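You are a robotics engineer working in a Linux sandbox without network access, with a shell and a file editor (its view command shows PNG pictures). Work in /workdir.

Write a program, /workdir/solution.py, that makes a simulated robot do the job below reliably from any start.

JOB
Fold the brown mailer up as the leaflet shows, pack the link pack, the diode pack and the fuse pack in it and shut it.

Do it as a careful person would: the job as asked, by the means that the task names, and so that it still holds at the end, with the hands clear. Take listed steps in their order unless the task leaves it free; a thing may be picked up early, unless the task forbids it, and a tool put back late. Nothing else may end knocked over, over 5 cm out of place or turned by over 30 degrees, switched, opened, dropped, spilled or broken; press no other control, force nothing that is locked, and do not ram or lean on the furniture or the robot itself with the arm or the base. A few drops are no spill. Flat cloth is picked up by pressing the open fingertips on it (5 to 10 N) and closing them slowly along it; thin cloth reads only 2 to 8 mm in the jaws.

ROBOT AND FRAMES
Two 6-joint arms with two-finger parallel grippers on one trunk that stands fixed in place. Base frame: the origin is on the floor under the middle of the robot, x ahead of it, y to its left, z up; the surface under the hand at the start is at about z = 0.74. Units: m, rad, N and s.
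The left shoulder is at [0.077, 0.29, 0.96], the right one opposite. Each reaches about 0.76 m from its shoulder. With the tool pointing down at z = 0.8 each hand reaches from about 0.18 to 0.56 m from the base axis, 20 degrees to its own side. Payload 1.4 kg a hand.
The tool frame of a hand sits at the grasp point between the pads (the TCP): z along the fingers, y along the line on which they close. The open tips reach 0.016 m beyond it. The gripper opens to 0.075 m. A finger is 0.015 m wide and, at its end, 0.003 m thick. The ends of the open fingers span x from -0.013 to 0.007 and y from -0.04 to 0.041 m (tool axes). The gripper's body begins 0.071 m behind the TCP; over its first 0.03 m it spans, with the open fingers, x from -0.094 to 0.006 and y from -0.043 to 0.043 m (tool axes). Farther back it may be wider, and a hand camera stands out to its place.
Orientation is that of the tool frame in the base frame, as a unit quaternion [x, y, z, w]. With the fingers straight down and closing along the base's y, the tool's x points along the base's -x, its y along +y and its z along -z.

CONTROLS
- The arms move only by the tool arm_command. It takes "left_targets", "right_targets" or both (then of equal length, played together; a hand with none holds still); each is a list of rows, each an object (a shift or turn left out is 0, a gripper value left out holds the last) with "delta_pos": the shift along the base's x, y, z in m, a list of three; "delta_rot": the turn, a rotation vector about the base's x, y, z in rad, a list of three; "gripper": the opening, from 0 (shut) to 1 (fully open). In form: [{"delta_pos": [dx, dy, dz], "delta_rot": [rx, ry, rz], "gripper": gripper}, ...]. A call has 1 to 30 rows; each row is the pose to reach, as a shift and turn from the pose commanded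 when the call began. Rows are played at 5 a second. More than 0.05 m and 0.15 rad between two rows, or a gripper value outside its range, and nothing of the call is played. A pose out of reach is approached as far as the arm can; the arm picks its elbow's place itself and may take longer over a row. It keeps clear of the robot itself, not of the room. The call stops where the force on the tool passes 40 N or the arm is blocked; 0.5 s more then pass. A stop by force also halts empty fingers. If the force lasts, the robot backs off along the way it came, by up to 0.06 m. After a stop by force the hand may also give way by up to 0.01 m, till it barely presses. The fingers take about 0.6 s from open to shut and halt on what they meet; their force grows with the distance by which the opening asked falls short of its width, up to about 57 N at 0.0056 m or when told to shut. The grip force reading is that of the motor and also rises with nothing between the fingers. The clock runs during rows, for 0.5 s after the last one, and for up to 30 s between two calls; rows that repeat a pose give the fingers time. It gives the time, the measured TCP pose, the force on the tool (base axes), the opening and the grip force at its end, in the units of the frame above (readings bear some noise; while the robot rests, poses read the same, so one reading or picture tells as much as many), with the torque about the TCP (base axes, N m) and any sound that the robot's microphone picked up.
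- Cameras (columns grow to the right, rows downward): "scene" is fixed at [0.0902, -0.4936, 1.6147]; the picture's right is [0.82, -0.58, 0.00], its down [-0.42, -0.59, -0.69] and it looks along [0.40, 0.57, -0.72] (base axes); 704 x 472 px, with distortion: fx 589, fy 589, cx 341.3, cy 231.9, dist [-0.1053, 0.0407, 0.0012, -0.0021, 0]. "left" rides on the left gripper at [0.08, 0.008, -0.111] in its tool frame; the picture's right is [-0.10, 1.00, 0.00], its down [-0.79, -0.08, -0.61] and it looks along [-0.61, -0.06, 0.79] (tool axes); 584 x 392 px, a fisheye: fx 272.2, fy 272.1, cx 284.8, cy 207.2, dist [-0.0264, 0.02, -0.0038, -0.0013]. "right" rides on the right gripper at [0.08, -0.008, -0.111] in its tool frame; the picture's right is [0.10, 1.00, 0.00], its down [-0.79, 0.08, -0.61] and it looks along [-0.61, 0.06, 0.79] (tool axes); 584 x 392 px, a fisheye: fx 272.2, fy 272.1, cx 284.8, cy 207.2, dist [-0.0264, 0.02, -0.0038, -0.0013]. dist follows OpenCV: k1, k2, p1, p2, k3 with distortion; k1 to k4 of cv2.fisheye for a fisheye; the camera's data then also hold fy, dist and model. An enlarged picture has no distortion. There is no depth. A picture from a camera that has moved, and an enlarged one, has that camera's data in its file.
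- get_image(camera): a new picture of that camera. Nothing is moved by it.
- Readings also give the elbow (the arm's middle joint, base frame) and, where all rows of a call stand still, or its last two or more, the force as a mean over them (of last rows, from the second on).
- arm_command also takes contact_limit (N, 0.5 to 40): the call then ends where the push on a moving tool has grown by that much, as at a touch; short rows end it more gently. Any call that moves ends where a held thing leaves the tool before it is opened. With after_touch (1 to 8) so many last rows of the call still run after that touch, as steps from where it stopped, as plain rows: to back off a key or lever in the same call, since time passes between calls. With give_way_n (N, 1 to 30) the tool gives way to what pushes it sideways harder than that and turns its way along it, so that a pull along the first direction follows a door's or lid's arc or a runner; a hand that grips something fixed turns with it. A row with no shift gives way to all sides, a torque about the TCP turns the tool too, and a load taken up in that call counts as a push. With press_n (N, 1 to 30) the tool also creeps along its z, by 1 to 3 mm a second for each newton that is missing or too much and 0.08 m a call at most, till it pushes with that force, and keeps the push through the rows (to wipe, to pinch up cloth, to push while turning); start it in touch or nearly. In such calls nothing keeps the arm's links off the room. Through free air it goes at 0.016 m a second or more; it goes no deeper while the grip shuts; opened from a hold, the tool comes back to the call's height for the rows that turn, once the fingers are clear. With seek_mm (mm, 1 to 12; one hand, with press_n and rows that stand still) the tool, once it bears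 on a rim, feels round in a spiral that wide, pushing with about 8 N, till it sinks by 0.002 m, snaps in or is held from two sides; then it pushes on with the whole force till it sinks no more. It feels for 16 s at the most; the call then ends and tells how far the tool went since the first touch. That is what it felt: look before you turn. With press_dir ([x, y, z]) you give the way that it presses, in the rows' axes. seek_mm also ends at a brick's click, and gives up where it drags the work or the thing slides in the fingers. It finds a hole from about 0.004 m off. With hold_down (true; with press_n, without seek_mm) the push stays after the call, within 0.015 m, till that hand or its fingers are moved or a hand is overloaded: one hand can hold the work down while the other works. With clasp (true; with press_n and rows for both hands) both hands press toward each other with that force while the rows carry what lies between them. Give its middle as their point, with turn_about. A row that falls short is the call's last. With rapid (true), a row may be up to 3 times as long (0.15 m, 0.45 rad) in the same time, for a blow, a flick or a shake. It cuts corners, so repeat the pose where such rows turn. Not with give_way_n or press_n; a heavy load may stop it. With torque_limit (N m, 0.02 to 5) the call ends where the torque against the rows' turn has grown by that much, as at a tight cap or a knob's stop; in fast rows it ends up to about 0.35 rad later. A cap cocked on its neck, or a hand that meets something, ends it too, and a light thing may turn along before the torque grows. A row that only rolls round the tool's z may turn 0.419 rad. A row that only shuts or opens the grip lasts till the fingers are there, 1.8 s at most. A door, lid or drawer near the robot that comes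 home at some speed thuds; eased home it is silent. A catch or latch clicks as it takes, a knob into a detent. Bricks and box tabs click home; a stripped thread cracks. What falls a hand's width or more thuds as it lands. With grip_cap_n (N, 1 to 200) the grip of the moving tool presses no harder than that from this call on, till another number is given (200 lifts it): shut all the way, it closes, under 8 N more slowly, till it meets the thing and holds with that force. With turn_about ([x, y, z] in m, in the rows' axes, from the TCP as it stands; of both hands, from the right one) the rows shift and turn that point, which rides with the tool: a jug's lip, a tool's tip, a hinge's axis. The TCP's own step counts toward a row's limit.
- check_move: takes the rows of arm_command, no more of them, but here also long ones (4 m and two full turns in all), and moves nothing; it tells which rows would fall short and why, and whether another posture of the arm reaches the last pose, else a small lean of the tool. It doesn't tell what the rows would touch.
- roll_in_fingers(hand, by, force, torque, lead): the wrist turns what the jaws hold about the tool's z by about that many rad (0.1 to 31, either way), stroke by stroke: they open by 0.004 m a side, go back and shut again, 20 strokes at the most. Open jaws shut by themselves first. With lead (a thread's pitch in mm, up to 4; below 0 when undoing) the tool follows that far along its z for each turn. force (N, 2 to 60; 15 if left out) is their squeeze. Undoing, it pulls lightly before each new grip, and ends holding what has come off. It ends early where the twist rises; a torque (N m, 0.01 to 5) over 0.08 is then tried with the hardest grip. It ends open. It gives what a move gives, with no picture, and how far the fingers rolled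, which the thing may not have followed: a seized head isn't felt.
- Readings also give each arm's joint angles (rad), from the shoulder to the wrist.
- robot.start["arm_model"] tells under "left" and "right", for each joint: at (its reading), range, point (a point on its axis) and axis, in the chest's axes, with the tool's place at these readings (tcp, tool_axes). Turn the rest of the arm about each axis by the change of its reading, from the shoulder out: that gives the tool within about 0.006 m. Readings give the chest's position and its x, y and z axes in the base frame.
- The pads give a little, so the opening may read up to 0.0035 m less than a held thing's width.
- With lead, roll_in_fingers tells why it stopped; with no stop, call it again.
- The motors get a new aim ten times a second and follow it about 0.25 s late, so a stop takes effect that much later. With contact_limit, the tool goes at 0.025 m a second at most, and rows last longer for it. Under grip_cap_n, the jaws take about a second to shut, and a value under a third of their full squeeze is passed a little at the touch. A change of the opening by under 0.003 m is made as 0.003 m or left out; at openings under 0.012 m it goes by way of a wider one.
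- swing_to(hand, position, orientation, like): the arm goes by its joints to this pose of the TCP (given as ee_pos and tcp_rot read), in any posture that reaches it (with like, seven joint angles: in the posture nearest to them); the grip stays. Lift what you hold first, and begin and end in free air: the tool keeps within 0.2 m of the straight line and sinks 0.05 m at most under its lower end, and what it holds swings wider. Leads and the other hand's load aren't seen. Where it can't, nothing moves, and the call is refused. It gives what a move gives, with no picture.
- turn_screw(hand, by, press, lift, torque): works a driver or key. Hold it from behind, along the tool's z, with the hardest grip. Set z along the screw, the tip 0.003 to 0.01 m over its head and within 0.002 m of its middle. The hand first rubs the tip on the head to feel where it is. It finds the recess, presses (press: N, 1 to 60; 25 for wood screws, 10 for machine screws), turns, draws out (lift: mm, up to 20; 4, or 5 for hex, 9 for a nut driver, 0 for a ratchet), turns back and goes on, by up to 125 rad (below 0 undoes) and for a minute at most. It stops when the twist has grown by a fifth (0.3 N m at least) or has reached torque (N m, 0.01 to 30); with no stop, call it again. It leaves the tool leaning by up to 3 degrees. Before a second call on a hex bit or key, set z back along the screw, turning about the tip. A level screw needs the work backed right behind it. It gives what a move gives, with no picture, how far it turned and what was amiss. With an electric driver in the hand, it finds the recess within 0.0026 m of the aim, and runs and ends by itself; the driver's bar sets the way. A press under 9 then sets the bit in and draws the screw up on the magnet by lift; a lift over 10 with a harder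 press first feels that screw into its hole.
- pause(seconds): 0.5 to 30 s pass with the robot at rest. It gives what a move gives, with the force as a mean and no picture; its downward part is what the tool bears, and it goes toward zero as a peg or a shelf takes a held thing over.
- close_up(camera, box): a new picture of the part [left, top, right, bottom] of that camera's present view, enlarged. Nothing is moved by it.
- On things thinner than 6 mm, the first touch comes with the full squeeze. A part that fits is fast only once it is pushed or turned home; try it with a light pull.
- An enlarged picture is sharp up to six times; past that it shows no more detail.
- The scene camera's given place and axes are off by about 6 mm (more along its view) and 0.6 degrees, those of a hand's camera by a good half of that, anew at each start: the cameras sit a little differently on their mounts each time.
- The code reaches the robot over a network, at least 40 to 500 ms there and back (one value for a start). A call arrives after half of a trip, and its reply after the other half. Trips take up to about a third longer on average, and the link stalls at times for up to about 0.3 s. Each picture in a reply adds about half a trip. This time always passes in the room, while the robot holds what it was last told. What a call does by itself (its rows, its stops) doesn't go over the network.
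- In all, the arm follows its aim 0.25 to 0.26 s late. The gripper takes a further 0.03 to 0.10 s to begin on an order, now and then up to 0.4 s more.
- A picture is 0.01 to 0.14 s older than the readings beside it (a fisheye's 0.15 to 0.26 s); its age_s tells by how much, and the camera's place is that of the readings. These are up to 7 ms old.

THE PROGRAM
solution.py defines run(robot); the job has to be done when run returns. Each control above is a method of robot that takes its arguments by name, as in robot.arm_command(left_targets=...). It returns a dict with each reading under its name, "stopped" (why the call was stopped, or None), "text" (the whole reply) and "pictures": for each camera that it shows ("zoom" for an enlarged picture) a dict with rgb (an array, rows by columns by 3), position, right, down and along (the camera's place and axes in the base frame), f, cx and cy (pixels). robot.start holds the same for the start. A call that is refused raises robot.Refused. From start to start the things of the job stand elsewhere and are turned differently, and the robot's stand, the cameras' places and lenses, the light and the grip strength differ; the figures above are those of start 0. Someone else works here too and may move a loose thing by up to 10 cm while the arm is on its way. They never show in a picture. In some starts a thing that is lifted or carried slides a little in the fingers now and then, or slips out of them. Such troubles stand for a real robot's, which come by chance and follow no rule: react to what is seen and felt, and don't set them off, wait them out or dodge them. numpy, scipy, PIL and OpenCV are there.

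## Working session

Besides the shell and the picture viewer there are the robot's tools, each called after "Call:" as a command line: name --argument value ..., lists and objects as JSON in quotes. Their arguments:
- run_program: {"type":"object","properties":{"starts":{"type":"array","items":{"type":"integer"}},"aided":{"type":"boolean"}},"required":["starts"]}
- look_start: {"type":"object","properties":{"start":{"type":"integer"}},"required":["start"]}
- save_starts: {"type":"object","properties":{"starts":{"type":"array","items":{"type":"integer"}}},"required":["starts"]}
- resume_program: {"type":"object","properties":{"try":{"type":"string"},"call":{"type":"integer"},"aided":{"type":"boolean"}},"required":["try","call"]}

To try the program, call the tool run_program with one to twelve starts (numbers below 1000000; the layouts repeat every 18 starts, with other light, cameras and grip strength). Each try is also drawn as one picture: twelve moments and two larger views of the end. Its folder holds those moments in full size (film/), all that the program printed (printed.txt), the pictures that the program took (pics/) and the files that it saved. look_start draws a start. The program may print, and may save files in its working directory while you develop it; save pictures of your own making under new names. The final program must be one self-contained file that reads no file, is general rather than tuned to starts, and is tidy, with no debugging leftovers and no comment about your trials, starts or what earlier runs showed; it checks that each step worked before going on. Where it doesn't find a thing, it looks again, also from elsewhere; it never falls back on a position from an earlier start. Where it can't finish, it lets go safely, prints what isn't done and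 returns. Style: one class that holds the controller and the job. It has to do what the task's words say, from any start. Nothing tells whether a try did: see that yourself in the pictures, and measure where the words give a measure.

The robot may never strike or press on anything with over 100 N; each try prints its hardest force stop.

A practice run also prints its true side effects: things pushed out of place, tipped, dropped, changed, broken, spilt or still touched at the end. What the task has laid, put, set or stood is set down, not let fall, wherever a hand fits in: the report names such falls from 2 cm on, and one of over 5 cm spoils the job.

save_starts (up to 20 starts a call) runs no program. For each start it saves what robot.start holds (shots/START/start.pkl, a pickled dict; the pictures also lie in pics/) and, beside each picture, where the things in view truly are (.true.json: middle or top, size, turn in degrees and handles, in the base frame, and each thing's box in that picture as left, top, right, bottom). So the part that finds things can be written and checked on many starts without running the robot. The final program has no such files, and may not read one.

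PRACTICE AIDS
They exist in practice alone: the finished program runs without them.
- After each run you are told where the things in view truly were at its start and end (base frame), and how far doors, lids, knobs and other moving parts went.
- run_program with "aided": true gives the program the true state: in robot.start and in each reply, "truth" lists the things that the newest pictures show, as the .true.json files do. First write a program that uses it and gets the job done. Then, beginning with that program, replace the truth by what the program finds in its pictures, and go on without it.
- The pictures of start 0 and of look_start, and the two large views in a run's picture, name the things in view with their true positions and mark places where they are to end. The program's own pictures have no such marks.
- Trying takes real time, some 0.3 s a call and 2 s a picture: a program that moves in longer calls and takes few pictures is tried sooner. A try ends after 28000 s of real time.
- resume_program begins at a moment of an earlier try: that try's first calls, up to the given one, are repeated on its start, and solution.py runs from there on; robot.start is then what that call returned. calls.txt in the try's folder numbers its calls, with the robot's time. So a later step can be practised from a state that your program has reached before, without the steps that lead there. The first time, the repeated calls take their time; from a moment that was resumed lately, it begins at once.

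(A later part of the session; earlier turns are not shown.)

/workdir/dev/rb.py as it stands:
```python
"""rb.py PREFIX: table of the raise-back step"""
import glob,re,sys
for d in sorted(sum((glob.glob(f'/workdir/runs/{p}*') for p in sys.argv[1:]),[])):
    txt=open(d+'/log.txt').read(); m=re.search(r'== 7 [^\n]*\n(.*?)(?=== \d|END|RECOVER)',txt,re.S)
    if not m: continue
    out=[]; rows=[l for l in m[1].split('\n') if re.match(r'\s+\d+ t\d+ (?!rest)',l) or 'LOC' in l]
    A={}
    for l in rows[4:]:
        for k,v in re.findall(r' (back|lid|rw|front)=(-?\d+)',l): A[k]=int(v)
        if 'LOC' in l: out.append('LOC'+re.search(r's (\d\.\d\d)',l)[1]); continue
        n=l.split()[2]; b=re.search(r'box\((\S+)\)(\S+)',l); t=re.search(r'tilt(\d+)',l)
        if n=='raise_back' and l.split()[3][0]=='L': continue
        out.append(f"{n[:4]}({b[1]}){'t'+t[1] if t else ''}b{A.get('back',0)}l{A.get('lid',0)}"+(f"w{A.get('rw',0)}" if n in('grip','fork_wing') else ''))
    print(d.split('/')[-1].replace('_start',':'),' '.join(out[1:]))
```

```bash
cd /workdir; sed -n 300,570p src/g_fold.py; cat dev/harness.py
```

```text
        # Leaning the lid back takes its wing further out of the way.
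        self.lean_back(lead + .002)
        self.travel({hand: (shifted(start, 0, -.005 * (heading < 30), .05), 0)})
        self.move({hand: creeping(start)}, step=.02)
        keys = [(flap_edge_push(*at), 0, [0, -1.4, .7])
                for at in ahead([(0, 22, 23, .016), (8, 38, 25, .018), (22, 58, 28, .02)])]
        keys += [flap_face_push(*at) for at in ahead([(40, 82, .044, 32, 0, 1.1), (58, 106, .042, 34, .02, 1.2)])]
        self.move({hand: keys}, step=.01)
        if self.lag(hand)[1] < -.009:
            raise RuntimeError('the side flap caught on something')
        self.move({hand: [flap_face_push(76, 130, .042, 30, .06, 1.2), flap_face_push(88, 152, .043, 26, JAWS, 1.3)]}, .01)
        self.lean_back(lead)
        self.move({hand: flap_pinch(175, .036, 26)}, step=.006, hold=2, grip_cap_n=12)
        if self.lag(hand)[1] < -.018:
            raise RuntimeError('the finger ran off the side flap')
        self.move({hand: flap_pinch(192, .036, 24)}, step=.004)

    def push_corner(self, hand, outer):
        """Bends a side wall up by its upper edge, so that it stays at half height."""
        start = shifted(corner_push(outer)[0], y=.016)
        self.travel({hand: (shifted(start, 0, .032, .085), 0)})
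        self.move({hand: [shifted(start, 0, .028, .022), *creeping(start)]}, step=.02)
        self.sweep(hand, corner_push, lambda angle: 1.5 + .02 * angle, (outer, outer + 22, 68, 92), 3)
        self.ease_off(hand, corner_push, ((70, 1), (45, 0)), (0, .06, .04))
        self.look(hand, expected={f'{hand} outer': 48})
        if self.bend(f'{hand} outer') < 35:
            raise RuntimeError('the side wall did not come up')

    def push_outer_wall(self, hand):
        """Stands up a side wall from half height with the outer finger, while the inner one bends its flap over."""
        def key(y, z, gap, force):
            return astride([.021, y, z], 44, -30, finger_tip(-1, gap)), gap, -force * Y

        self.travel({hand: key(.18, .14, JAWS, 0)})
        self.move({hand: [key(.175, .094, JAWS, 0), key(.14, .09, JAWS, 1), key(.115, .082, JAWS, 1)]}, step=.012)
        for at in ((.1, .08, JAWS, 1), (.092, .078, .06, 2), (.082, .076, .05, 4), (.072, .074, .044, 5)):
            self.move({hand: key(*at)}, step=.006, hold=3, grip_cap_n=12)

    def lock_side(self, hand):
        """Pinches the inner wall against the outer one and presses them down till the tabs click."""
        self.clicked = False
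        self.move({hand: [flap_pinch(208, .036, 22), flap_pinch(220, .037, 19), flap_pinch(232, .038, 15)]}, step=.004)
        T, _, force = flap_pinch(255, .041, 4)
        self.move({hand: (T, .0165, force)}, step=.006)
        self.move({hand: palm_press(.026, 0, 0)}, hold=4)
        if not .006 < self.gap(hand) < .024:
            raise RuntimeError('the inner wall did not come down inside the ears')
        self.move({hand: palm_press(.011, 0, 14)}, step=.006, hold=6, grip_cap_n=8)
        for gap in (.01, .0094, .0107):
            self.press_wall(hand, gap)
        self.move({hand: palm_press(.008, .018, 20)}, hold=4, grip_cap_n=20)
        T = palm_press(.012, 0, 0)[0]
        self.move({hand: [(T, .026, SLACK), shifted(T, z=.02), shifted(T, z=.085)]}, step=.025, hold=1)
        locked = dict.fromkeys(sprung_side(hand), 90)
        self.assume({f'{hand} front ear': 88, f'{hand} back ear': 88, **sprung_side(hand)})
        self.look(hand, expected=locked)
        # Only the outer wall shows in outline. It stays upright once the tabs hold, and they click only once.
        holds = self.bend(f'{hand} outer') > 78 and (self.clicked or self.attempt > 0)
        self.assume(locked if holds else {f'{hand} top': 40, f'{hand} inner': 72})

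    def press_wall(self, hand, gap):
        """Presses a side wall's top ever harder with the gripper's body, while the jaws only guide it, till it clicks."""
        if not self.clicked:
            self.move({hand: [palm_press(.016, .015, 0)] * 3 + [palm_press(.016, gap, 0)]}, hold=3, grip_cap_n=12)
        for force in (8, 14, 18, 22, 25):
            if not self.clicked:
                self.move({hand: palm_press(.011, gap, force)}, step=.006, hold=3, grip_cap_n=12)

    def sweep(self, hand, push_at, force_at, stages, seconds, holder_push=None):
        """Pushes a flap through its arc in stages, correcting for how far the fingertips trail at each."""
        lead = np.zeros(3)
        for first, last in zip(stages, stages[1:]):
            for angles in (np.linspace(first, last, int((last - first) / 14) + 2)[1:], [last], [last]):
                keys = {hand: [(shifted(T, *axes @ lead), 0, axes[:, 2] * force_at(angle))
                               for angle, (T, axes) in zip(angles, map(push_at, angles))]}
                if holder_push:
                    keys[self.holder] = [(self.hold, 0, self.hold_push + holder_push(angle)) for angle in angles]
                self.move(keys, step=.011, angle=.12, hold=int(5 * seconds) * (last == stages[-1]))
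                T, axes = push_at(last)
                error = axes.T @ (apply(T, TIP) - self.tip(hand))
                if error[2] > .025 or np.linalg.norm(error[:2]) > .03:
                    raise RuntimeError('the flap would not give way')
                lead = np.clip(lead + .8 * error, -.016, .016)
                if error[2] < .008:
                    break

    def ease_off(self, hand, push_at, forces, away):
        """Lets a flap spring back against the fingertips and takes them away."""
        keys = [(push_at(angle)[0], 0, push_at(angle)[1][:, 2] * force) for angle, force in forces]
        self.move({hand: keys + [shifted(keys[-1][0], *away)]}, step=.02, angle=.14)

    def hold_lid_high(self, hand):
        """Has a hand hold the lid from the side, which leaves the tuck flap and the other wing free."""
        if (self.holder, self.held) == (hand, 'top'):
            return
        if not self.holder:
            self.shift_tray(.04)
        steep, T = (self.lid_grip(.172, .072, heading) for heading in (130, 112))
        self.travel({hand: [(shifted(steep, -.08, .1, .04), .045), shifted(steep, 0, .094, .04)]})
        self.move({hand: [backed(T, .02), T]}, step=.025)
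        self.grip(hand, T)
        self.take_hold(hand, 'top', wing_grip(88, 0, .172, .072, 112), [0, 0, -12])

    def grip_front(self, hand):
        T = panel('front', front=self.bend('front')) @ invert(panel('front', front=90)) @ FRONT_HOLD
        self.travel({hand: (shifted(T, z=.06), .034)})
        self.move({hand: T}, step=.02)
        self.grip(hand, T)
        return T

    def hold_front(self, hand):
        if (self.holder, self.held) != (hand, 'front'):
            self.take_hold(hand, 'front', self.grip_front(hand), [0, 0, -13])

    def fold_tuck(self, hand):
        self.hold_lid_high(OTHER[hand])
        start = shifted(tuck_push(0)[0], .022)
        self.travel({hand: [(shifted(start, -.05, .12), 0), shifted(start, 0, .09, .01)]})
        self.move({hand: start}, step=.025)
        self.sweep(hand, tuck_push, lambda angle: np.interp(angle, [0, 15, 45], [1, 4, 5.6]),
                   (0, 30, 42, 60, 80, 105, 127), 6,
                   lambda angle: np.interp(angle, [0, 20, 60, 120], [0, 2, 2.5, 0]) * X)
        self.ease_off(hand, tuck_push, ((105, 1.5), (80, 0), (55, 0)), (-.01, .115, 0))
        if self.attempt:
            # The flap's edge doesn't show against every background; a second full push counts unless it is seen up.
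            self.assume({'lid': 0, 'tuck': 78})
        self.look(hand, expected={'tuck': 78})

    def fold_wing(self, hand, lid_is_free):
        """Folds a wing in and, since it shows only from the far side, frees the other hand to look at it."""
        def push_at(angle):
            return wing_push(angle, lid_is_free)

        wing, start = f'{hand} wing', shifted(push_at(0)[0], .018)
        (self.hold_front if lid_is_free else self.hold_lid_high)(OTHER[hand])
        # A free lid gives way, so its wing takes a second push.
        for _ in range(1 + lid_is_free):
            self.travel({hand: (shifted(start, 0, .04, .03), 0)})
            self.move({hand: start}, step=.025)
            self.sweep(hand, push_at, lambda angle: .5 + .017 * angle, (0, 70, 120, 140, 158), 3.5)
            self.ease_off(hand, push_at, ((130, .8), (100, 0), (70, 0)), (-.03, .05, .02))
            self.assume({wing: 88})
            self.look(hand)
        if lid_is_free:
            self.let_go()
        else:
            self.hold_front(hand)
        if not self.attempt:
            self.assume({wing: 0})
        self.look(OTHER[hand], expected={wing: 88})

    def shut(self, hand):
        """Pinches the tuck flap to the lid, leads it in behind the front wall and presses the lid down."""
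        def stage(keys, gain=.8, **options):
            self.move({hand: [(shifted(T, *lead), gap, push) for T, gap, push in keys]}, **options)
            if self.lag(hand)[2] < -.017:
                self.rise_from_lid(hand)
                raise RuntimeError('the lid caught on the tray')
            lead[:] = np.clip(lead + gain * (apply(keys[-1][0], TIP) - self.tip(hand)), -.015, .015)

        def pinch(angle, *rest):
            return tuck_pinch(max(angle, lid), *rest)

        if self.attempt and self.bend('lid') < 30:
            # This far open, only a wing can have stopped the lid.
            for side in HANDS:
                self.fold_wing(side, True)
        self.let_go()
        lead, lid = np.zeros(3), self.bend('lid') * (self.bend('lid') > 15)
        start, gap, _ = pinch(0, 66, .042, 0, .06) if lid < 66 else lid_press(lid - 8, 4, 0, .026, .06)
        self.travel({hand: [(shifted(start, -.05, .04, .03), gap), shifted(start, z=.015)]})
        if lid < 66:
            stage([pinch(0, 80, .042, 0, .058), pinch(3, 97, .04, 1, .054), pinch(6, 110, .038, 1.5, .046)],
                  step=.007, grip_cap_n=14)
            stage([pinch(9, 118, .037, 1.5), pinch(13, 122, .036, 2)], step=.006, hold=1)
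            stage([pinch(24, 122, .036, 2), pinch(36, 122, .036, 2)], step=.009)
            stage([pinch(46, 122, .036, 1.5), pinch(56, 121, .036, 1.5)], step=.009)
            stage([pinch(68, 118, .036, 1.5)], gain=.5, step=.008)
            stage([lid_press(69, 26, 2, .032, .046), lid_press(71, 15, 2.5, .028, .055),
                   lid_press(75, 4, 3, .026, .06)], gain=0, step=.006)
        stage([lid_press(83, -4, 4, .025, .06), lid_press(92, -8, 6, .024, .06), lid_press(92, -8, 10, .024, .06)],
              step=.008, hold=2)
        self.wait(12)
        self.rise_from_lid(hand)
        self.assume({'tuck': 88, 'left wing': 90, 'right wing': 90})
        self.look(*HANDS, expected={'lid': 90})

    def rise_from_lid(self, hand):
        """Takes a hand off the lid, high enough to clear it if it springs open."""
        T = self.here(hand)
        above = shifted(T, z=.23 - self.tip(hand)[2])
        self.move({hand: [(T, .06, SLACK)] * 2 + [above, shifted(above, -.03, .09)]}, step=.025, angle=.13)

    # ------------------------------------------------------------------ the job

    def recover(self, expected):
        """After a mishap: renews the hold on the mailer, takes the free hands away and looks."""
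        self.carrying, self.frame = False, self.mailer()
        if self.holder and not (self.is_held() and self.agreement >= RECOGNISED):
            self.holder = self.held = None
        if self.holder:
            self.steady()
        elif not self.is_braced() and self.bend('back') > 20:
            expected = {'back': self.bend('back') / 2, **expected}
            self.assume({'back': 0})
        free = [hand for hand in HANDS if hand != self.holder]
        for hand in free:
            self.withdraw(hand)
        self.look(*free, expected=expected)

    def persist(self, goal, step, *arguments):
        """Repeats a step till it runs through or, if its goal names a crease and an angle, till that bend is seen."""
        def unbent():
            return {crease: angle for crease, angle in goal.items() if self.bend(crease) < angle}

        for self.attempt in range(4):
            try:
                step(*arguments)
                if not unbent():
                    return
                trouble = f'the {next(iter(goal))} did not stay folded'
            except RuntimeError as error:
                trouble = str(error)
                self.recover(after_mishap(unbent()))
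                if goal and not unbent():
                    return
            print(f'Setback: {trouble}')
        raise RuntimeError(trouble)

    def steps(self):
        """Each step's name, its goal (see persist) and its method with any arguments."""
        return [('find the blank', {}, self.survey),
                ('make room', {}, self.clear_site),
                ('bring the blank', {}, self.bring),
                *((f'lift the {hand} flap', {f'{hand} inner': 12}, self.lift_flap, hand) for hand in HANDS),
                ('lift the front wall', {'front': 12}, self.lift_front),
                ('raise the front wall', {'front': 75}, self.raise_front),
                ('raise the back wall', {'back': 65}, self.raise_back),
                *((f'fold the {hand} {ear}', {f'{hand} {ear}': 60}, step, hand) for hand in (RIGHT, LEFT)
                  for ear, step in (('back ear', self.fold_back_ear), ('front ear', self.fold_front_ear))),
                *((f'roll in the {hand} side', {f'{hand} top': 60}, self.roll_side, hand) for hand in HANDS),
                *((f'pack the {name}', {}, self.pack, name) for name in PACKS),
                ('fold the tuck flap', {'tuck': 55}, self.fold_tuck, RIGHT),
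                *((f'fold the {hand} wing', {f'{hand} wing': 35}, self.fold_wing, hand, hand == LEFT)
                  for hand in (RIGHT, LEFT)),
                ('shut the lid', {'lid': 82}, self.shut, LEFT)]

    def stand_down(self):
        """Lets go of whatever the hands hold and takes them out of the way."""
        self.carrying, self.frame = False, self.mailer()
        for hand in sorted(HANDS, key=lambda hand: hand == self.holder):
            try:
                self.withdraw(hand)
                self.rest(hand)
            except (RuntimeError, self.robot.Refused) as error:
                print(f'The {hand} hand is not clear: {error}')

    def run(self):
        steps = self.steps()
        for done, (_, *step) in enumerate(steps):
            try:
                self.persist(*step)
            except (RuntimeError, self.robot.Refused) as error:
                print(f'Stopped: {error}. Not done: ' + ', '.join(name for name, *_ in steps[done:]))
                self.stand_down()
                return


def run(robot):
    Job(robot).run()


# ======================================================================= development harness
import pickle, time, traceback, sys, base64, zlib
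TRUE = {'front wall': 'front', 'back wall': 'back', 'lid': 'lid', 'tuck flap': 'tuck'}
for _h in HANDS:
    TRUE.update({f'{_h} {a}': f'{_h} {b}' for a, b in {'front ear': 'front ear', 'back ear': 'back ear', 'outer wall': 'outer', 'wall top': 'top', 'inner wall': 'inner', 'lid wing': 'wing'}.items()})
ABBR = {c: (''.join(w[0] for w in c.split()) if ' ' in c else c) for c in CREASES}
LOG = open('log.txt', 'a')
def log(*a): print(*a, file=LOG, flush=True)
def mm(v): return '(' + ','.join(f'{1000 * x:.0f}' for x in v) + ')'
class Link:
    def __init__(s, robot):
        s.robot, s.n, s.truth, s.when, s.pic, s.tt, s.t = robot, 0, {}, {}, None, 0, 0; s.note(robot.start); s.start, s.Refused = robot.start, robot.Refused
    def note(s, r):
        s.t = r.get('t', s.t)
        for t in r.get('truth') or []: n = t['name'].replace('brown mailer ', ''); s.truth[n] = t; s.when[n] = s.n
    def __getattr__(s, k):
        f = getattr(s.robot, k)
        def call(**kw):
            s.n += 1; r = f(**kw); s.note(r)
            if k == 'arm_command':
                odd = [l for l in r['text'].split('\n') if not re.match(r"right joints|left joints|stops so far", l) and not re.match(r'(t|(left|right)_[a-z_ ]+|chest [a-z]+|heard|truth[a-z ]*):', l) and l.strip()]
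                if odd or r['stopped']: log('  TEXT', s.n, r['stopped'] and r['stopped'][:90], [l[:200] for l in odd[:3]])
            if k == 'get_image': s.pic = r['pictures'][kw['camera']]
            return r
        return call
class Dbg(Job):
    G = None; nv = 0; step = ''; depth = 0; flags = ()
    def angles(s, age=0): L = s.robot; return {c: L.truth[n]['now'] for n, c in TRUE.items() if n in L.truth and L.when[n] >= L.n - age}
    def raw_true(s): m = s.robot.truth['brown mailer']; return on_table(*m['centre'][:2], m['yaw'] + 90) @ pose([-.0012, 0, 0])
    def true_frame(s): return s.G @ s.raw_true()
    def aided(s): return 'brown mailer' in s.robot.truth and s.G is not None
    def state_text(s):
        if not s.aided(): return ''
        d = place_of(invert(s.mailer()) @ s.true_frame()); tilt = s.robot.truth['brown mailer'].get('tilt')
        moved = ''; seen = s.__dict__.setdefault('packseen', {})
        for n in PACKS:
            t = s.robot.truth.get(n)
            if t and n in seen and np.linalg.norm(np.subtract(t['centre'], seen[n])) > .003: moved += f" [{n[:4]}{mm(t['centre'])}{t['yaw']:.0f},{t.get('tilt')}]"
            if t and (n not in seen or moved): seen[n] = t['centre']
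        return moved + f' box{mm(d[:2])}{d[2]:.0f}' + (f' tilt{tilt}' if tilt else '') + ' ' + ' '.join(f'{ABBR[c]}={a:.0f}' for c, a in s.angles().items() if abs(a) > .5)
    def move(s, keys, *a, **k):
        f = sys._getframe(1)
        while f.f_code.co_name in ('travel', 'move'): f = f.f_back
        try: Job.move(s, keys, *a, **k); stop = ''
        except RuntimeError as e: stop = ' STOP ' + str(e)[:160]; raise
        finally:
            txt = ' '.join(f"{h[0].upper()}{mm(s.tip(h))}e{mm(s.tip(h) - apply(s.aimed(h), TIP))}g{1000 * s.gap(h):.1f}f{np.round(np.array(s.reading[h + '_contact_force']) @ s.own_axes(h)).astype(int).tolist()}".replace(' ', '') for h in keys)
            heard = re.search(r'heard: [^\n]*', s.reading['text'])
            log(f"  {s.robot.n} t{s.robot.t:.0f} {f.f_code.co_name} {txt}{s.state_text()}{' ' + heard[0] if heard else ''}{locals().get('stop', ' CRASH')}")
    def view(s, h):
        v = Job.view(s, h); s.nv += 1; v['n'] = s.nv; L = s.robot
        pickle.dump(dict({k: v[k] for k in ('hand', 'mount', 'joints', 'n')}, picture=L.pic, truth=dict(L.truth), angles=s.angles(10 ** 6), fresh=s.angles(), state=s.state.copy(), G=s.G, step=s.step, call=L.n,
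                         arms={h: s.true_joints(h) for h in HANDS}, gaps={h: s.gap(h) for h in HANDS}), open(f'v{s.nv:03d}.pkl', 'wb'))
        return v
    def survey(s):
        Job.survey(s)
        if 'brown mailer' in s.robot.truth: s.G = s.mailer() @ invert(s.raw_true())
        log('  survey', np.round(s.state[PLACE], 3), {n: p and np.round(p[:3], 3).tolist() for n, p in s.packs.items()})
        pickle.dump(dict(state=s.state, obstacles=s.obstacles, walls=s.walls, packs=s.packs, G=s.G), open('survey.pkl', 'wb'))
    def choose_site(s): Job.choose_site(s); log('  site', np.round(place_of(s.site), 3))
    def slide(s, name, *a):
        log('  slide', name, np.round(s.packs[name][:3], 3), a[0], np.round(a[2], 3)); Job.slide(s, name, *a); s.pack_text(name)
    def pack_text(s, name):
        t = s.robot.truth.get(name); p = s.packs[name]
        log('  pack', name, p and np.round(p[:3], 3), 'true', t and s.aided() and (np.round(apply(s.G, t['centre']), 3), t['yaw'], t.get('tilt'), mm(apply(invert(s.raw_true()), t['centre']))))
    def hover(s, hand, name, *a): T = Job.hover(s, hand, name, *a); s.pack_text(name); return T
    def carry(s, hand, name, *a): Job.carry(s, hand, name, *a); s.pack_text(name)
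    def locate(s, views, expected, *a, **k):
        before = s.state.copy(); t0 = time.process_time(); err = None
        err = not Job.locate(s, views, expected, *a, **k)
        pickle.dump(dict(views=[v['n'] for v in views], expected=expected, before=before, after=s.state.copy(), step=s.step), open(f'loc{views[0]["n"]:03d}.pkl', 'wb'))
        txt = f'  LOC v{views[0]["n"]} {np.round(s.state[PLACE], 3)} {time.process_time() - t0:.1f}s {s.agreement:.2f}' + (f' ERR {err}' if err else '')
        if s.aided():
            d = place_of(invert(s.mailer()) @ s.true_frame()); A = s.angles(len(views)); bad = np.hypot(*d[:2]) > .004 or abs(d[2]) > 1.6
            txt += f' off{mm(d[:2])}{d[2]:.1f}' + (' BAD' if bad else '') + ' ' + ' '.join(f'{ABBR[c]}={a:.0f}/{s.bend(c):.0f}' + '!' * int(abs(a - s.bend(c)) > 6) for c, a in A.items() if abs(a - s.bend(c)) > 3 or c in expected)
            if HELP:
                err = None
                if bad: s.state[PLACE] = place_of(s.true_frame())
                for c, a in A.items():
                    if abs(a - s.bend(c)) > 6: s.state[BENDS][CREASES.index(c)] = a
                s.frame = s.mailer()
        else: txt += ' ' + ' '.join(f'{ABBR[c]}={s.bend(c):.0f}' for c in CREASES if abs(s.bend(c)) > 3)
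        log(txt)
        return not err
    def look(s, *hands, **k):
        Job.look(s, *hands, **k)
        if EXTRA:
            for h in hands: EXTRA(s, h)
    def steps(s):
        return [(name, (i, name), *call) for i, (name, *call) in enumerate(Job.steps(s)) if FIRST <= i <= LAST]
    def persist(s, tag, *a):
        i, name = tag; s.step = name; L = s.robot; log(f'== {i} {name} call {L.n} t {L.t:.0f}')
        pickle.dump(dict(job={k: v for k, v in s.__dict__.items() if k != 'robot'} | {'reading': {k: v for k, v in s.reading.items() if k not in ('pictures', 'truth', 'arm_model')}}, link=(L.n, L.truth, L.when), i=i), open(f'state{i:02d}.pkl', 'wb'))
        Job.persist(s, *a)
    def recover(s, e): log('  RECOVER', sys.exc_info()[1]); Job.recover(s, e)
def run(robot):
    link = Link(robot)
    if STATE:
        j = Dbg.__new__(Dbg); j.__dict__.update(STATE['job']); j.robot = link; link.n, link.truth, link.when = STATE['link']
    else: j = Dbg(link)
    try: MAIN(j)
    except Exception: log(traceback.format_exc()); print(traceback.format_exc()[-600:])
    log('END', j.step, link.n, link.t, j.state_text()); print('END', j.step, link.n, round(link.t), j.state_text())
STATE, FIRST, LAST, HELP, EXTRA, MAIN = None, 0, 99, False, None, lambda j: j.run()
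```

```bash
cd /workdir; python3 dev/lg.py 082_start118 7 7 | cut -c1-210 | sed -e 's/\[[a-z]*([-0-9,]*)[-0-9,]*\] *//g' | head -60; python3 dev/rb.py 082 081 | cut -c1-200
```

```text
== 7 raise the back wall call 117 t 226
118 fork_wing R(177,178,91)e(1,4,-3)g59f[-12,-2,1] L(-58,62,93)e(-2,2,-3)g45f[-5,2,0] box(-1,1)-0
119 fork_wing L(-60,62,44)e(-3,2,-2)g45f[1,1,3]
120 grip L(-58,61,43)e(-1,1,-3)g2.6f[1,1,5] box(-3,0)-0 front=90
121 fork_wing L(-44,61,142)e(3,1,-3)g2.6f[-6,1,-2] R(174,169,37)e(-2,0,-2)g59f[-3,1,2] box(0,-0)-0 tilt18 front=83
122 fork_wing R(171,112,29)e(-5,-2,-5)g59f[13,1,-4] box(-2,0)-0 tilt18
123 fork_wing L(-62,65,43)e(-6,5,-3)g2.6f[1,2,4] R(170,112,58)e(8,4,-5)g59f[-8,1,1] box(-9,5)1 tilt8 front=100 back=2 lid=2 rw=4
124 grip R(170,116,65)e(9,7,2)g2.2f[-8,0,2] box(-7,5)2 tilt3 front=96 back=9 lid=15 rw=23
125 fork_wing L(-52,57,97)e(5,-3,6)g22f[0,0,-4] box(-19,10)2 tilt5 front=86 back=7 lid=12
126 raise_back L(-8,-0,86)e(0,-0,-2)g0.0f[-5,4,0] box(-19,10)2 tilt6
127 pin L(-12,3,2)e(-4,3,-1)g0.0f[0,0,21] box(-19,11)2 back=16 lid=8
LOC v38 [0.382 0.053 3.241] 2.5s 0.59 ERR True off(-19,11)1.8 BAD back=16/22 lid=8/4
129 raise_back R(72,114,129)e(1,4,8)g2.2f[7,3,1] back=67 lid=13 rw=10
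130 raise_back R(69,114,125)e(4,4,4)g2.2f[6,0,11] back=65 lid=19
131 unpin L(-8,4,91)e(4,-0,2)g0.0f[0,0,-4] back=59 lid=26 rw=12
132 raise_back L(-37,202,124)e(3,2,4)g0.0f[5,0,-1] box(-52,28)-7 lid=41 rw=3
133 take_hold R(35,118,93)e(-25,8,-29)g2.2f[1,0,7] box(-78,30)-7 tilt2 lid=48 rw=1
LOC v39 [ 0.303  0.08  -4.806] 2.5s 0.80 off(-1,-1)0.9 lid=50/17! lfe=-10/-17! rbe=0/-7! rw=1/-7!
RECOVER the back wall did not come up
136 withdraw L(-10,193,243)e(-1,-0,3)g25f[0,-2,-4] box(-1,-1)1 tilt3 back=28 lid=51
137 withdraw R(135,170,164)e(1,1,2)g25f[0,-1,-2] box(-10,4)-3 lid=25 rw=9
LOC v40 [ 0.293  0.084 -8.385] 0.6s 0.90 off(0,1)0.4 lfe=-10/-13 li=21/13!
141 grip_from_side R(161,164,145)e(2,-1,-1)g54f[-7,-2,2] box(0,1)0
142 grip_from_side R(158,110,65)e(-1,-0,-1)g54f[-4,2,3] box(-1,3)-1 tilt2
143 grip R(161,109,64)e(2,-1,-2)g2.2f[-4,2,2] box(-5,9)-3 tilt14 back=26 lid=19 rw=3
144 raise_back L(-8,2,86)e(0,2,-2)g0.0f[-4,4,-1]
145 pin L(-13,5,2)e(-5,5,-1)g0.0f[-2,0,23] box(-2,7)-1 back=24 lid=8 rw=8
LOC v42 [  0.292   0.09  -10.651] 2.5s 0.78 off(-0,1)1.7 BAD lbe=0/-5 lo=1/-4
147 raise_back R(76,109,127)e(3,2,-3)g2.2f[6,-3,-8] box(-0,1)1 back=78 lid=6 rw=10
148 raise_back R(71,111,123)e(6,4,-7)g2.2f[8,-4,4] lid=8
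149 unpin L(-7,-2,94)e(4,-1,4)g0.0f[0,1,-5] box(-36,13)-12 front=92 back=41 lid=39 rfe=8 rw=-2
150 raise_back L(-38,202,123)e(2,2,3)g0.0f[5,1,0]
151 take_hold R(45,123,100)e(-13,16,-30)g2.2f[4,0,6] box(-44,14)-13 tilt1 back=39 lid=41 rw=-4
LOC v43 [  0.251   0.111 -23.839] 0.2s 0.97 off(-1,1)-0.1 back=39/41 lid=42/38 lfe=-10/-13 lt=-0/3 li=21/14! rw=-5/-5
RECOVER the back wall did not come up
154 withdraw L(-13,171,242)e(-0,-1,2)g25f[0,-2,-3] box(-1,1)-0 tilt1 front=100 rfe=13
155 withdraw R(124,149,177)e(1,-1,6)g25f[0,-1,-3] box(4,6)1 tilt5 back=37 lid=19 rw=4
LOC v44 [  0.258   0.113 -23.   ] 5.8s 0.77 off(-1,1)0.1 front=89/84 tuck=-0/6! lbe=0/6 lo=-0/11! lt=-0/5 li=21/1! rbe=0/-4 ri=21/18 rw=4/-6!
160 grip_from_side R(141,164,167)e(1,-1,-2)g54f[-2,1,2] box(-1,1)0 tilt5 front=89
161 grip_from_side R(141,109,87)e(1,-0,-2)g54f[0,2,2]
162 grip R(144,108,87)e(4,-2,-2)g2.2f[1,1,2] box(-6,3)0 tilt9 back=30 lid=2
163 raise_back L(-8,-1,92)e(-0,-1,4)g0.0f[-4,3,-1] box(-6,4)0 tilt9 front=96 rfe=1
TEXT 164 None ["left hand out of reach, approached as far as the arm can: row 7 (row 7: the arm would meet the robot's body; sho
164 pin L(-14,1,8)e(-6,1,5)g0.0f[0,1,4]
LOC v46 [  0.258   0.113 -23.   ] 2.7s 0.00 ERR True off(-6,4)0.1 BAD front=96/84! back=30/47! lid=2/16! tuck=-0/6! lbe=0/6 lo=-0/11! rfe=1/-11! rbe=0/-4 rw=-0/-6
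166 raise_back R(65,108,124)e(-7,1,-0)g2.2f[3,-2,-2] box(-16,10)-5 tilt9 front=108 back=58 lid=14 rw=2
TEXT 167 None ["right hand out of reach, approached as far as the arm can: row 2 (row 2: the arm would meet the robot's body; sh
167 raise_back R(59,114,116)e(-11,7,-9)g2.2f[2,-2,-4] box(-22,8)-8 tilt3 front=113 lid=19 rw=-1
168 unpin L(25,-21,126)e(39,-23,29)g0.0f[0,0,-4] box(-23,7)-8 tilt2
169 raise_back L(-7,179,142)e(33,-21,22)g0.0f[-3,-5,-2] lid=21
170 take_hold R(59,117,111)e(-4,10,-14)g2.2f[-2,-2,-3] box(-24,7)-9 tilt2 back=56 lid=24 rw=-5
LOC v47 [  0.241   0.127 -32.804] 2.6s 0.84 off(-3,0)0.9 back=56/62! lid=25/18! tuck=-0/6! lbe=0/5 lt=-0/3 li=21/-0! rbe=0/-5 rw=-5/-10
RECOVER the back wall did not come up
174 withdraw L(-14,163,250)e(1,0,3)g25f[-1,-2,-3] box(-2,-0)1 tilt2 front=116
TEXT 175 None ['right hand out of reach, approached as far as the arm can: row 4 (row 4: joint 4 at its end (1 is at the shoulde
175 withdraw R(102,87,135)e(-4,-59,-47)g25f[-1,1,-2] box(-12,13)4 tilt14 back=43 lid=18 rw=3
LOC v48 [  0.241   0.127 -32.804] 5.3s 0.53 ERR True off(130,-77)-4.1 BAD back=40/0! lid=43/18! tuck=-0/6! li=20/-0! rfe=-1/-11! rbe=0/-5 rt=-0/-4 ri=21/18 rw=35/-10!
LOC v48 [  0.241   0.127 -32.804] 10.8s 0.01 ERR True off(144,-88)-10.1 BAD back=56/0! lid=24/18 tuck=-1/6! li=20/-0! rfe=2/-11! rbe=0/-5 rt=-0/-4 ri=21/18 rw=7/-10!
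LOC v50 [  0.241   0.127 -32.804] 12.2s 0.04 ERR True off(201,-63)-32.1 BAD back=39/0! lid=24/18! tuck=-4/6! rfe=0/-11! rbe=0/-5 rt=-1/-4 rw=22/-10!
189 withdraw L(-6,225,252)e(1,1,7)g25f[1,-2,-4] box(202,-62)-32 tilt6 back=39 lid=24 tuck=-4 ro=-3 ri=18 rw=22
081:73 fork(-6,4)t8b1l1w4 grip(-4,4)t5b8l14w21 fork(-6,4)t7b8l11w22 pin(-5,4)b22l4 LOC0.78 rais(5,-10)b82l4 rais(5,-10)b88l-3 unpi(-3,-5)b80l4 take(-3,-5)b80l3 LOC0.99
081:74 fork(-9,1)t8b1l1w3 grip(-6,-0)t5b8l13w23 fork(-7,1)t5b8l12w22 pin(-6,2)b20l6 LOC0.81 rais(1,-1)b80l2 rais(1,-1)b82l2 unpi(1,-1)b82l2 take(1,-1)b82l2 LOC0.99
081:75 fork(-6,7)t9b1l1w4 grip(-5,7)t3b9l14w24 fork(-12,11)t5b8l13w23 pin(-12,12)b17l9 LOC0.71 rais(1,-1)b79l3 rais(1,-1)b83l2 unpi(1,-1)b83l2 take(1,-1)b83l3 LOC1.00
081:76 fork(-8,2)t9b1l1w4 grip(-5,1)t5b8l14w23 fork(-7,3)t6b8l12w22 pin(-6,4)b21l5 LOC0.83 rais(1,-2)b81l2 rais(1,-2)b84l2 unpi(1,-2)b83l2 take(1,-2)b83l2 LOC0.99
081:77 fork(-11,3)t9b2l1w4 grip(-9,2)t5b8l13w23 fork(-10,4)t6b8l11w22 pin(-9,4)b23l3 LOC0.85 rais(3,-2)b83l3 rais(3,-2)b85l3 unpi(3,-2)b85l3 take(3,-2)b85l3 LOC0.99
081:78 fork(-7,5)t8b1l1w4 grip(-5,4)t6b7l11w23 fork(-5,5)t7b8l10w23 pin(-4,6)b24l2 LOC0.81 rais(0,-3)b82l2 rais(0,-3)b86l-2 unpi(0,-3)b86l-2 take(-6,0)b86l-1 LOC0.99
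081:79 fork(-6,7)t10b2l1w4 grip(-6,7)t4b9l14w24 fork(-11,10)t6b8l12w22 pin(-12,11)b18l8 LOC0.82 rais(1,-3)b79l3 rais(1,-3)b82l2 unpi(1,-3)b82l3 take(1,-3)b82l3 LOC0.99
081:81 fork(-6,5)t9b2l1w4 grip(-3,4)t6b8l12w22 fork(-5,5)t7b8l10w22 pin(-5,6)b21l5 LOC0.75 rais(3,4)b82l1 rais(3,4)b84l1 unpi(3,4)b84l2 take(3,4)b84l2 LOC1.00
081:82 fork(-8,6)t9b2l1w4 grip(-11,6)b8l18w23 fork(-26,12)t2b7l15w22 pin(-26,12)b12l12 LOC0.73 rais(3,-5)b78l5 rais(3,-5)b81l5 unpi(3,-5)b81l5 take(3,-5)b81l6 LOC0.99
081:84 fork(-6,2)t10b2l1w3 grip(-3,2)t7b7l11w22 fork(-4,3)t8b8l10w22 pin(-3,3)b22l3 LOC0.81 rais(1,-2)b81l3 rais(1,-2)b84l3 unpi(1,-2)b84l3 take(1,-1)b84l3 LOC0.99
081:85 fork(-2,5)t9b2l2w4 grip(0,6)t5b8l12w24 fork(-10,10)t6b8l11w23 pin(-10,10)b18l6 LOC0.78 rais(-2,-5)b79l2 rais(-2,-5)b82l2 unpi(-2,-5)b82l3 take(-2,-5)b82l4 LOC0.99
081:89 fork(-7,3)t8b1l1w3 grip(-4,2)t5b8l12w23 fork(-5,4)t5b8l11w22 pin(-4,4)b20l5 LOC0.72 rais(1,-3)b81l1 rais(1,-3)b83l1 unpi(1,-3)b83l1 take(1,-3)b83l2 LOC1.00
082:108 fork(-5,6)t9b1l1w3 grip(-3,6)t6b8l11w24 fork(-4,6)t6b8l10w23 pin(-3,7)b20l4 LOC0.71 rais(-1,4)b79l2 rais(-1,4)b82l2 unpi(-1,4)b82l2 take(-1,4)b82l3 LOC0.98
082:114 fork(-8,2)t10b2l1w4 grip(-6,1)t7b7l11w23 fork(-8,3)t8b7l10w22 pin(-7,3)b21l4 LOC0.82 rais(1,1)b80l2 rais(1,1)b84l1 unpi(1,1)b84l1 take(1,1)b84l1 LOC0.99
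082:115 fork(-9,4)t9b2l1w4 grip(-6,3)t6b8l13w23 fork(-10,4)t7b8l11w22 pin(-10,4)b19l7 LOC0.82 rais(3,-2)b80l2 rais(3,-2)b83l2 unpi(3,-2)b83l2 take(3,-2)b83l1 LOC0.98
082:116 fork(-3,3)t11b2l1w4 grip(-0,3)t8b7l12w23 fork(-2,4)t9b8l10w22 pin(-1,5)b24l3 LOC0.77 rais(4,-0)b83l3 rais(4,-0)b86l-2 unpi(3,-0)b86l-2 take(3,-0)b86l-3 LOC0.98
082:118 fork(-9,5)t8b2l2w4 grip(-7,5)t3b9l15w23 fork(-19,10)t5b7l12w22 pin(-19,11)b16l8 LOC0.59 rais(-19,11)b67l13 rais(-19,11)b65l19 unpi(-19,11)b59l26 take(-78,30)t2b59l48 LOC0.80
082:119 fork(-2,4)t10b2l2w4 grip(1,4)t8b7l11w22 fork(-0,5)t8b8l10w22 pin(-0,5)b22l4 LOC0.87 rais(4,-3)b83l-1 rais(4,-3)b85l-1 unpi(4,-3)b85l-1 take(2,-1)b85l-1 LOC1.00
082:120 fork(-5,5)t11b2l2w4 grip(-9,4)t4b10l15w23 fork(-21,9)t6b8l13w22 pin(-21,10)b19l7 LOC0.67 rais(1,-2)b80l2 rais(1,-2)b83l2 unpi(1,-2)b82l2 take(1,-1)b82l3 LOC0.99
082:121 fork(-6,2)t10b2l1w3 grip(-4,2)t7b7l11w22 fork(-5,2)t8b8l10w22 pin(-4,3)b21l5 LOC0.87 rais(-0,4)b78l4 rais(-0,4)b80l3 unpi(-0,4)b80l4 take(-0,4)b80l4 LOC1.00
082:122 fork(-7,5)t9b2l1w4 grip(-7,6)t2b10l15w24 fork(-15,10)t5b8l13w22 pin(-15,11)b16l9 LOC0.82 rais(2,-3)b78l5 rais(2,-3)b80l5 unpi(2,-3)b81l5 take(2,-3)b81l5 LOC0.99
082:123 fork(-3,4)t9b1l2w4 grip(0,4)t7b7l11w23 fork(-0,5)t7b8l10w23 pin(1,6)b22l4 LOC0.79 rais(2,0)b82l4 rais(2,0)b85l4 unpi(2,0)b85l4 take(2,0)b85l4 LOC0.98
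082:124 fork(-6,2)t10b2l1w4 grip(-4,2)t7b8l11w23 fork(-6,3)t8b8l10w22 pin(-6,3)b20l5 LOC0.71 rais(2,-2)b81l2 rais(2,-2)b84l2 unpi(2,-2)b85l2 take(2,-2)b85l1 LOC0.98
082:125 fork(-7,2)t9b1l1w3 grip(-5,1)t5b8l13w23 fork(-6,2)t6b8l11w22 pin(-5,3)b21l4 LOC0.71 rais(0,-2)b80l2 rais(0,-2)b82l2 unpi(0,-2)b82l2 take(0,-2)b82l3 LOC0.99
```

```bash
cd /workdir; for r in runs/081_* runs/082_*; do b=$(basename $r); python3 dev/lg.py $b 7 7 | sed -e 's/\[[a-z]*([-0-9,]*)[-0-9,]*\] *//g' | grep -E "raise_back R|take_hold" | head -3 | awk -v b=$b '{printf "%s ", $3} END {print b}'; done; cat dev/vt.py | head -40; cat dev/vis.py
```

```text
R(74,130,122)e(4,2,-6)g2.0f[7,2,-5] R(63,131,119)e(2,3,-9)g2.0f[7,-1,5] R(54,131,118)e(-1,3,-10)g2.0f[5,-1,8] 081_start73
R(74,114,120)e(3,3,-4)g1.9f[8,-1,-4] R(67,116,117)e(4,5,-7)g1.9f[5,-1,9] R(61,117,116)e(3,5,-8)g1.9f[5,-1,9] 081_start74
R(73,133,129)e(3,3,-4)g1.9f[8,-1,-4] R(64,134,127)e(3,4,-5)g1.9f[7,-1,8] R(60,134,127)e(4,4,-6)g1.9f[6,-1,9] 081_start75
R(71,118,120)e(1,0,-3)g2.2f[7,-1,-5] R(66,119,117)e(1,2,-6)g2.2f[5,-1,9] R(61,120,116)e(2,2,-7)g2.2f[6,-1,8] 081_start76
R(72,119,118)e(1,2,-6)g2.0f[7,-1,-5] R(65,120,114)e(0,4,-10)g2.0f[6,-2,8] R(61,121,114)e(2,5,-10)g2.0f[6,-1,9] 081_start77
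R(70,125,116)e(1,1,-4)g2.2f[7,-1,-6] R(62,126,112)e(-1,2,-8)g2.2f[7,-3,6] R(51,126,112)e(-7,2,-8)g2.2f[4,-2,7] 081_start78
R(73,132,133)e(3,2,-3)g2.2f[8,0,-3] R(65,133,131)e(2,3,-5)g2.2f[6,-1,8] R(58,133,130)e(1,3,-6)g2.2f[6,-1,8] 081_start79
R(72,117,119)e(1,2,-4)g2.1f[7,-1,-4] R(66,117,118)e(2,2,-5)g2.1f[6,0,9] R(61,118,116)e(2,3,-7)g2.1f[5,-1,10] 081_start81
R(77,132,133)e(6,2,-6)g2.0f[8,1,-4] R(68,133,131)e(7,3,-8)g2.0f[7,0,7] R(62,133,130)e(8,4,-9)g2.0f[6,-1,8] 081_start82
R(74,115,117)e(3,3,-5)g2.0f[8,1,-5] R(66,116,115)e(3,4,-7)g2.0f[7,-1,7] R(60,116,115)e(2,4,-7)g2.0f[5,1,9] 081_start84
R(71,137,120)e(3,4,-4)g2.2f[8,1,-4] R(64,138,117)e(3,5,-8)g2.2f[7,0,10] R(60,138,116)e(4,5,-8)g2.2f[5,1,10] 081_start85
R(71,124,113)e(2,1,-5)g2.1f[8,0,-5] R(65,125,112)e(3,3,-7)g2.1f[7,-1,7] R(59,126,110)e(2,4,-9)g2.1f[6,-1,8] 081_start89
R(72,118,113)e(2,2,-2)g2.1f[8,2,-4] R(65,118,110)e(2,3,-6)g2.1f[6,-1,8] R(60,119,110)e(2,3,-6)g2.1f[5,0,10] 082_start108
R(73,116,122)e(2,1,-2)g2.1f[7,-1,-5] R(63,116,118)e(-0,0,-5)g2.1f[7,-2,7] R(57,116,118)e(-2,0,-6)g2.1f[5,-1,8] 082_start114
R(76,117,133)e(4,1,-3)g2.1f[7,-1,-4] R(68,117,131)e(5,2,-6)g2.1f[7,-1,6] R(61,118,130)e(4,3,-7)g2.1f[5,-2,10] 082_start115
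R(74,117,120)e(3,1,-4)g2.0f[8,0,-5] R(66,118,116)e(3,3,-8)g2.0f[8,-1,6] R(58,118,117)e(1,3,-8)g2.0f[5,-1,8] 082_start116
R(72,114,129)e(1,4,8)g2.2f[7,3,1] R(69,114,125)e(4,4,4)g2.2f[6,0,11] R(35,118,93)e(-25,8,-29)g2.2f[1,0,7] 082_start118
R(72,120,118)e(2,0,-5)g2.2f[9,-1,-5] R(66,121,114)e(3,2,-9)g2.2f[7,-2,7] R(58,122,114)e(-0,2,-9)g2.2f[5,0,9] 082_start119
R(75,131,131)e(3,3,-12)g2.0f[7,2,-7] R(67,133,129)e(3,5,-13)g2.0f[8,0,7] R(62,133,129)e(4,5,-14)g2.0f[6,-1,9] 082_start120
R(74,109,122)e(2,2,-1)g2.1f[8,1,-3] R(69,109,119)e(4,2,-5)g2.1f[7,-1,8] R(61,110,117)e(2,3,-6)g2.1f[6,1,11] 082_start121
R(74,133,131)e(4,1,-4)g2.3f[7,1,-4] R(67,134,129)e(5,2,-6)g2.3f[7,-2,7] R(61,135,129)e(5,3,-6)g2.3f[4,-2,10] 082_start122
R(69,124,111)e(-0,1,-6)g2.0f[7,-1,-5] R(65,126,110)e(0,3,-8)g2.0f[7,-2,6] R(58,126,108)e(-1,3,-10)g2.0f[6,-2,10] 082_start123
R(74,118,121)e(4,1,-5)g2.1f[7,0,-5] R(66,119,119)e(3,2,-7)g2.1f[8,-1,7] R(58,119,118)e(2,2,-9)g2.1f[6,0,9] 082_start124
R(72,117,117)e(2,2,-3)g2.1f[7,0,-4] R(67,119,115)e(3,3,-5)g2.1f[6,-2,6] R(60,119,114)e(2,4,-7)g2.1f[6,-2,10] 082_start125
# vt.py RUNGLOB... : replays every locate offline
exec(open('/workdir/dev/vis.py').read())
ABBR={c:(''.join(w[0] for w in c.split()) if ' ' in c else c) for c in CREASES}
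def replay(f):
    L=pickle.load(open(f,'rb')); d=f.rsplit('/',1)[0]; views=[load(f'{d}/v{n:03d}.pkl') for n in L['views']]
    start=L['before'].copy(); spread=np.r_[.015,.015,4,np.full(len(CREASES),3),np.full(UNKNOWNS-BENDS.stop,1e-5)]
    for c,a in L['expected'].items(): start[BENDS][CREASES.index(c)],spread[BENDS][CREASES.index(c)]=a,10
    t0=time.time(); st,ag=refit(views,L['before'],L['expected']); t0=time.time()-t0; t=tstate(views[-1],start); e=place_of(invert(on_table(*st[PLACE]))@on_table(*t[PLACE]))
    fresh={**views[0]['fresh'],**views[-1]['fresh']}
    print(f[14:-4],L['step'][:16],np.round(e*[1e3,1e3,1],1),'was',np.round(place_of(invert(on_table(*start[PLACE]))@on_table(*t[PLACE]))*[1e3,1e3,1]),f'{ag:.2f} {t0:.1f}s',views[-1]['truth']['brown mailer'].get('tilt') or '',' '.join(f'{ABBR[c]}={a:.0f}/{st[BENDS][CREASES.index(c)]:.0f}' for c,a in fresh.items() if abs(a-st[BENDS][CREASES.index(c)])>3))
    return views,st
if __name__=='__main__':
    for g in sys.argv[1:]:
        for f in sorted(glob.glob(f'/workdir/runs/{g}*/loc*.pkl')): replay(f)
import sys,glob,pickle,time
exec(open('/workdir/src/a_geometry.py').read()); exec(open('/workdir/src/b_vision.py').read())
from PIL import Image
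np.set_printoptions(precision=4,suppress=True,linewidth=200)
def load(f):
    d=pickle.load(open(f,'rb')); r=f.rsplit('/',1)[0]
    if r not in GREYS:
        GREYS[r]={h:[] for h in HANDS}
        for g in sorted(glob.glob(r+'/v*.pkl'))[:14]: e=pickle.load(open(g,'rb')); prepare(e['picture'],GREYS[r][e['hand']])
    return dict(d,**prepare(d['picture'],list(GREYS[r][d['hand']])))
GREYS={}
def truth(views,name='brown mailer'):
    for v in views[::-1]:
        for t in v['truth'] or []:
            if t['name']==name: return t
def tplace(views): t=truth(views); return np.array([*t['centre'][:2],t['yaw']+90])
def draw(view,state,reach=3,scale=1):
    cam=camera_of(view,state)[0]; base=on_table(*state[PLACE]); F={n:base@f for n,f in panel_frames(dict(zip(CREASES,state[BENDS]))).items()}
    P,A,O=silhouette(F,cam[:3,3]); out,_,found,seen=find_edges(view,cam,P,A,reach); im=cv2.resize(view['picture']['rgb'],None,fx=scale,fy=scale,interpolation=cv2.INTER_CUBIC)
    for u,o,f,s in zip((project(view['lens'],cam,P)+.5)*scale-.5,out,found,seen): cv2.circle(im,tuple(np.round(u).astype(int).tolist()),1,(80,80,255) if not s else (0,255,0) if f and abs(o)<2 else (255,0,0),-1)
    return im
def sheet(ims,cols,name='m1'):
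    ims=list(ims); ims+=[ims[0]*0]*(-len(ims)%cols); Image.fromarray(np.vstack([np.hstack(ims[i:i+cols]) for i in range(0,len(ims),cols)])).save(f'/workdir/pics/{name}.png')
SPREAD=np.r_[.03,.03,6,np.full(len(CREASES),.5),ARM_SPREAD,ARM_SPREAD]
def tstate(v,state=None):
    s=(v['state'] if state is None else state).copy(); m=v['truth']['brown mailer']
    s[PLACE]=place_of(v['G']@on_table(*m['centre'][:2],m['yaw']+90)@pose([-.0012,0,0]))
    for c,a in v['angles'].items(): s[BENDS][CREASES.index(c)]=a
    return s
def V(run,n): return load(glob.glob(f'/workdir/runs/{run}*/v{n:03d}.pkl')[0])
```

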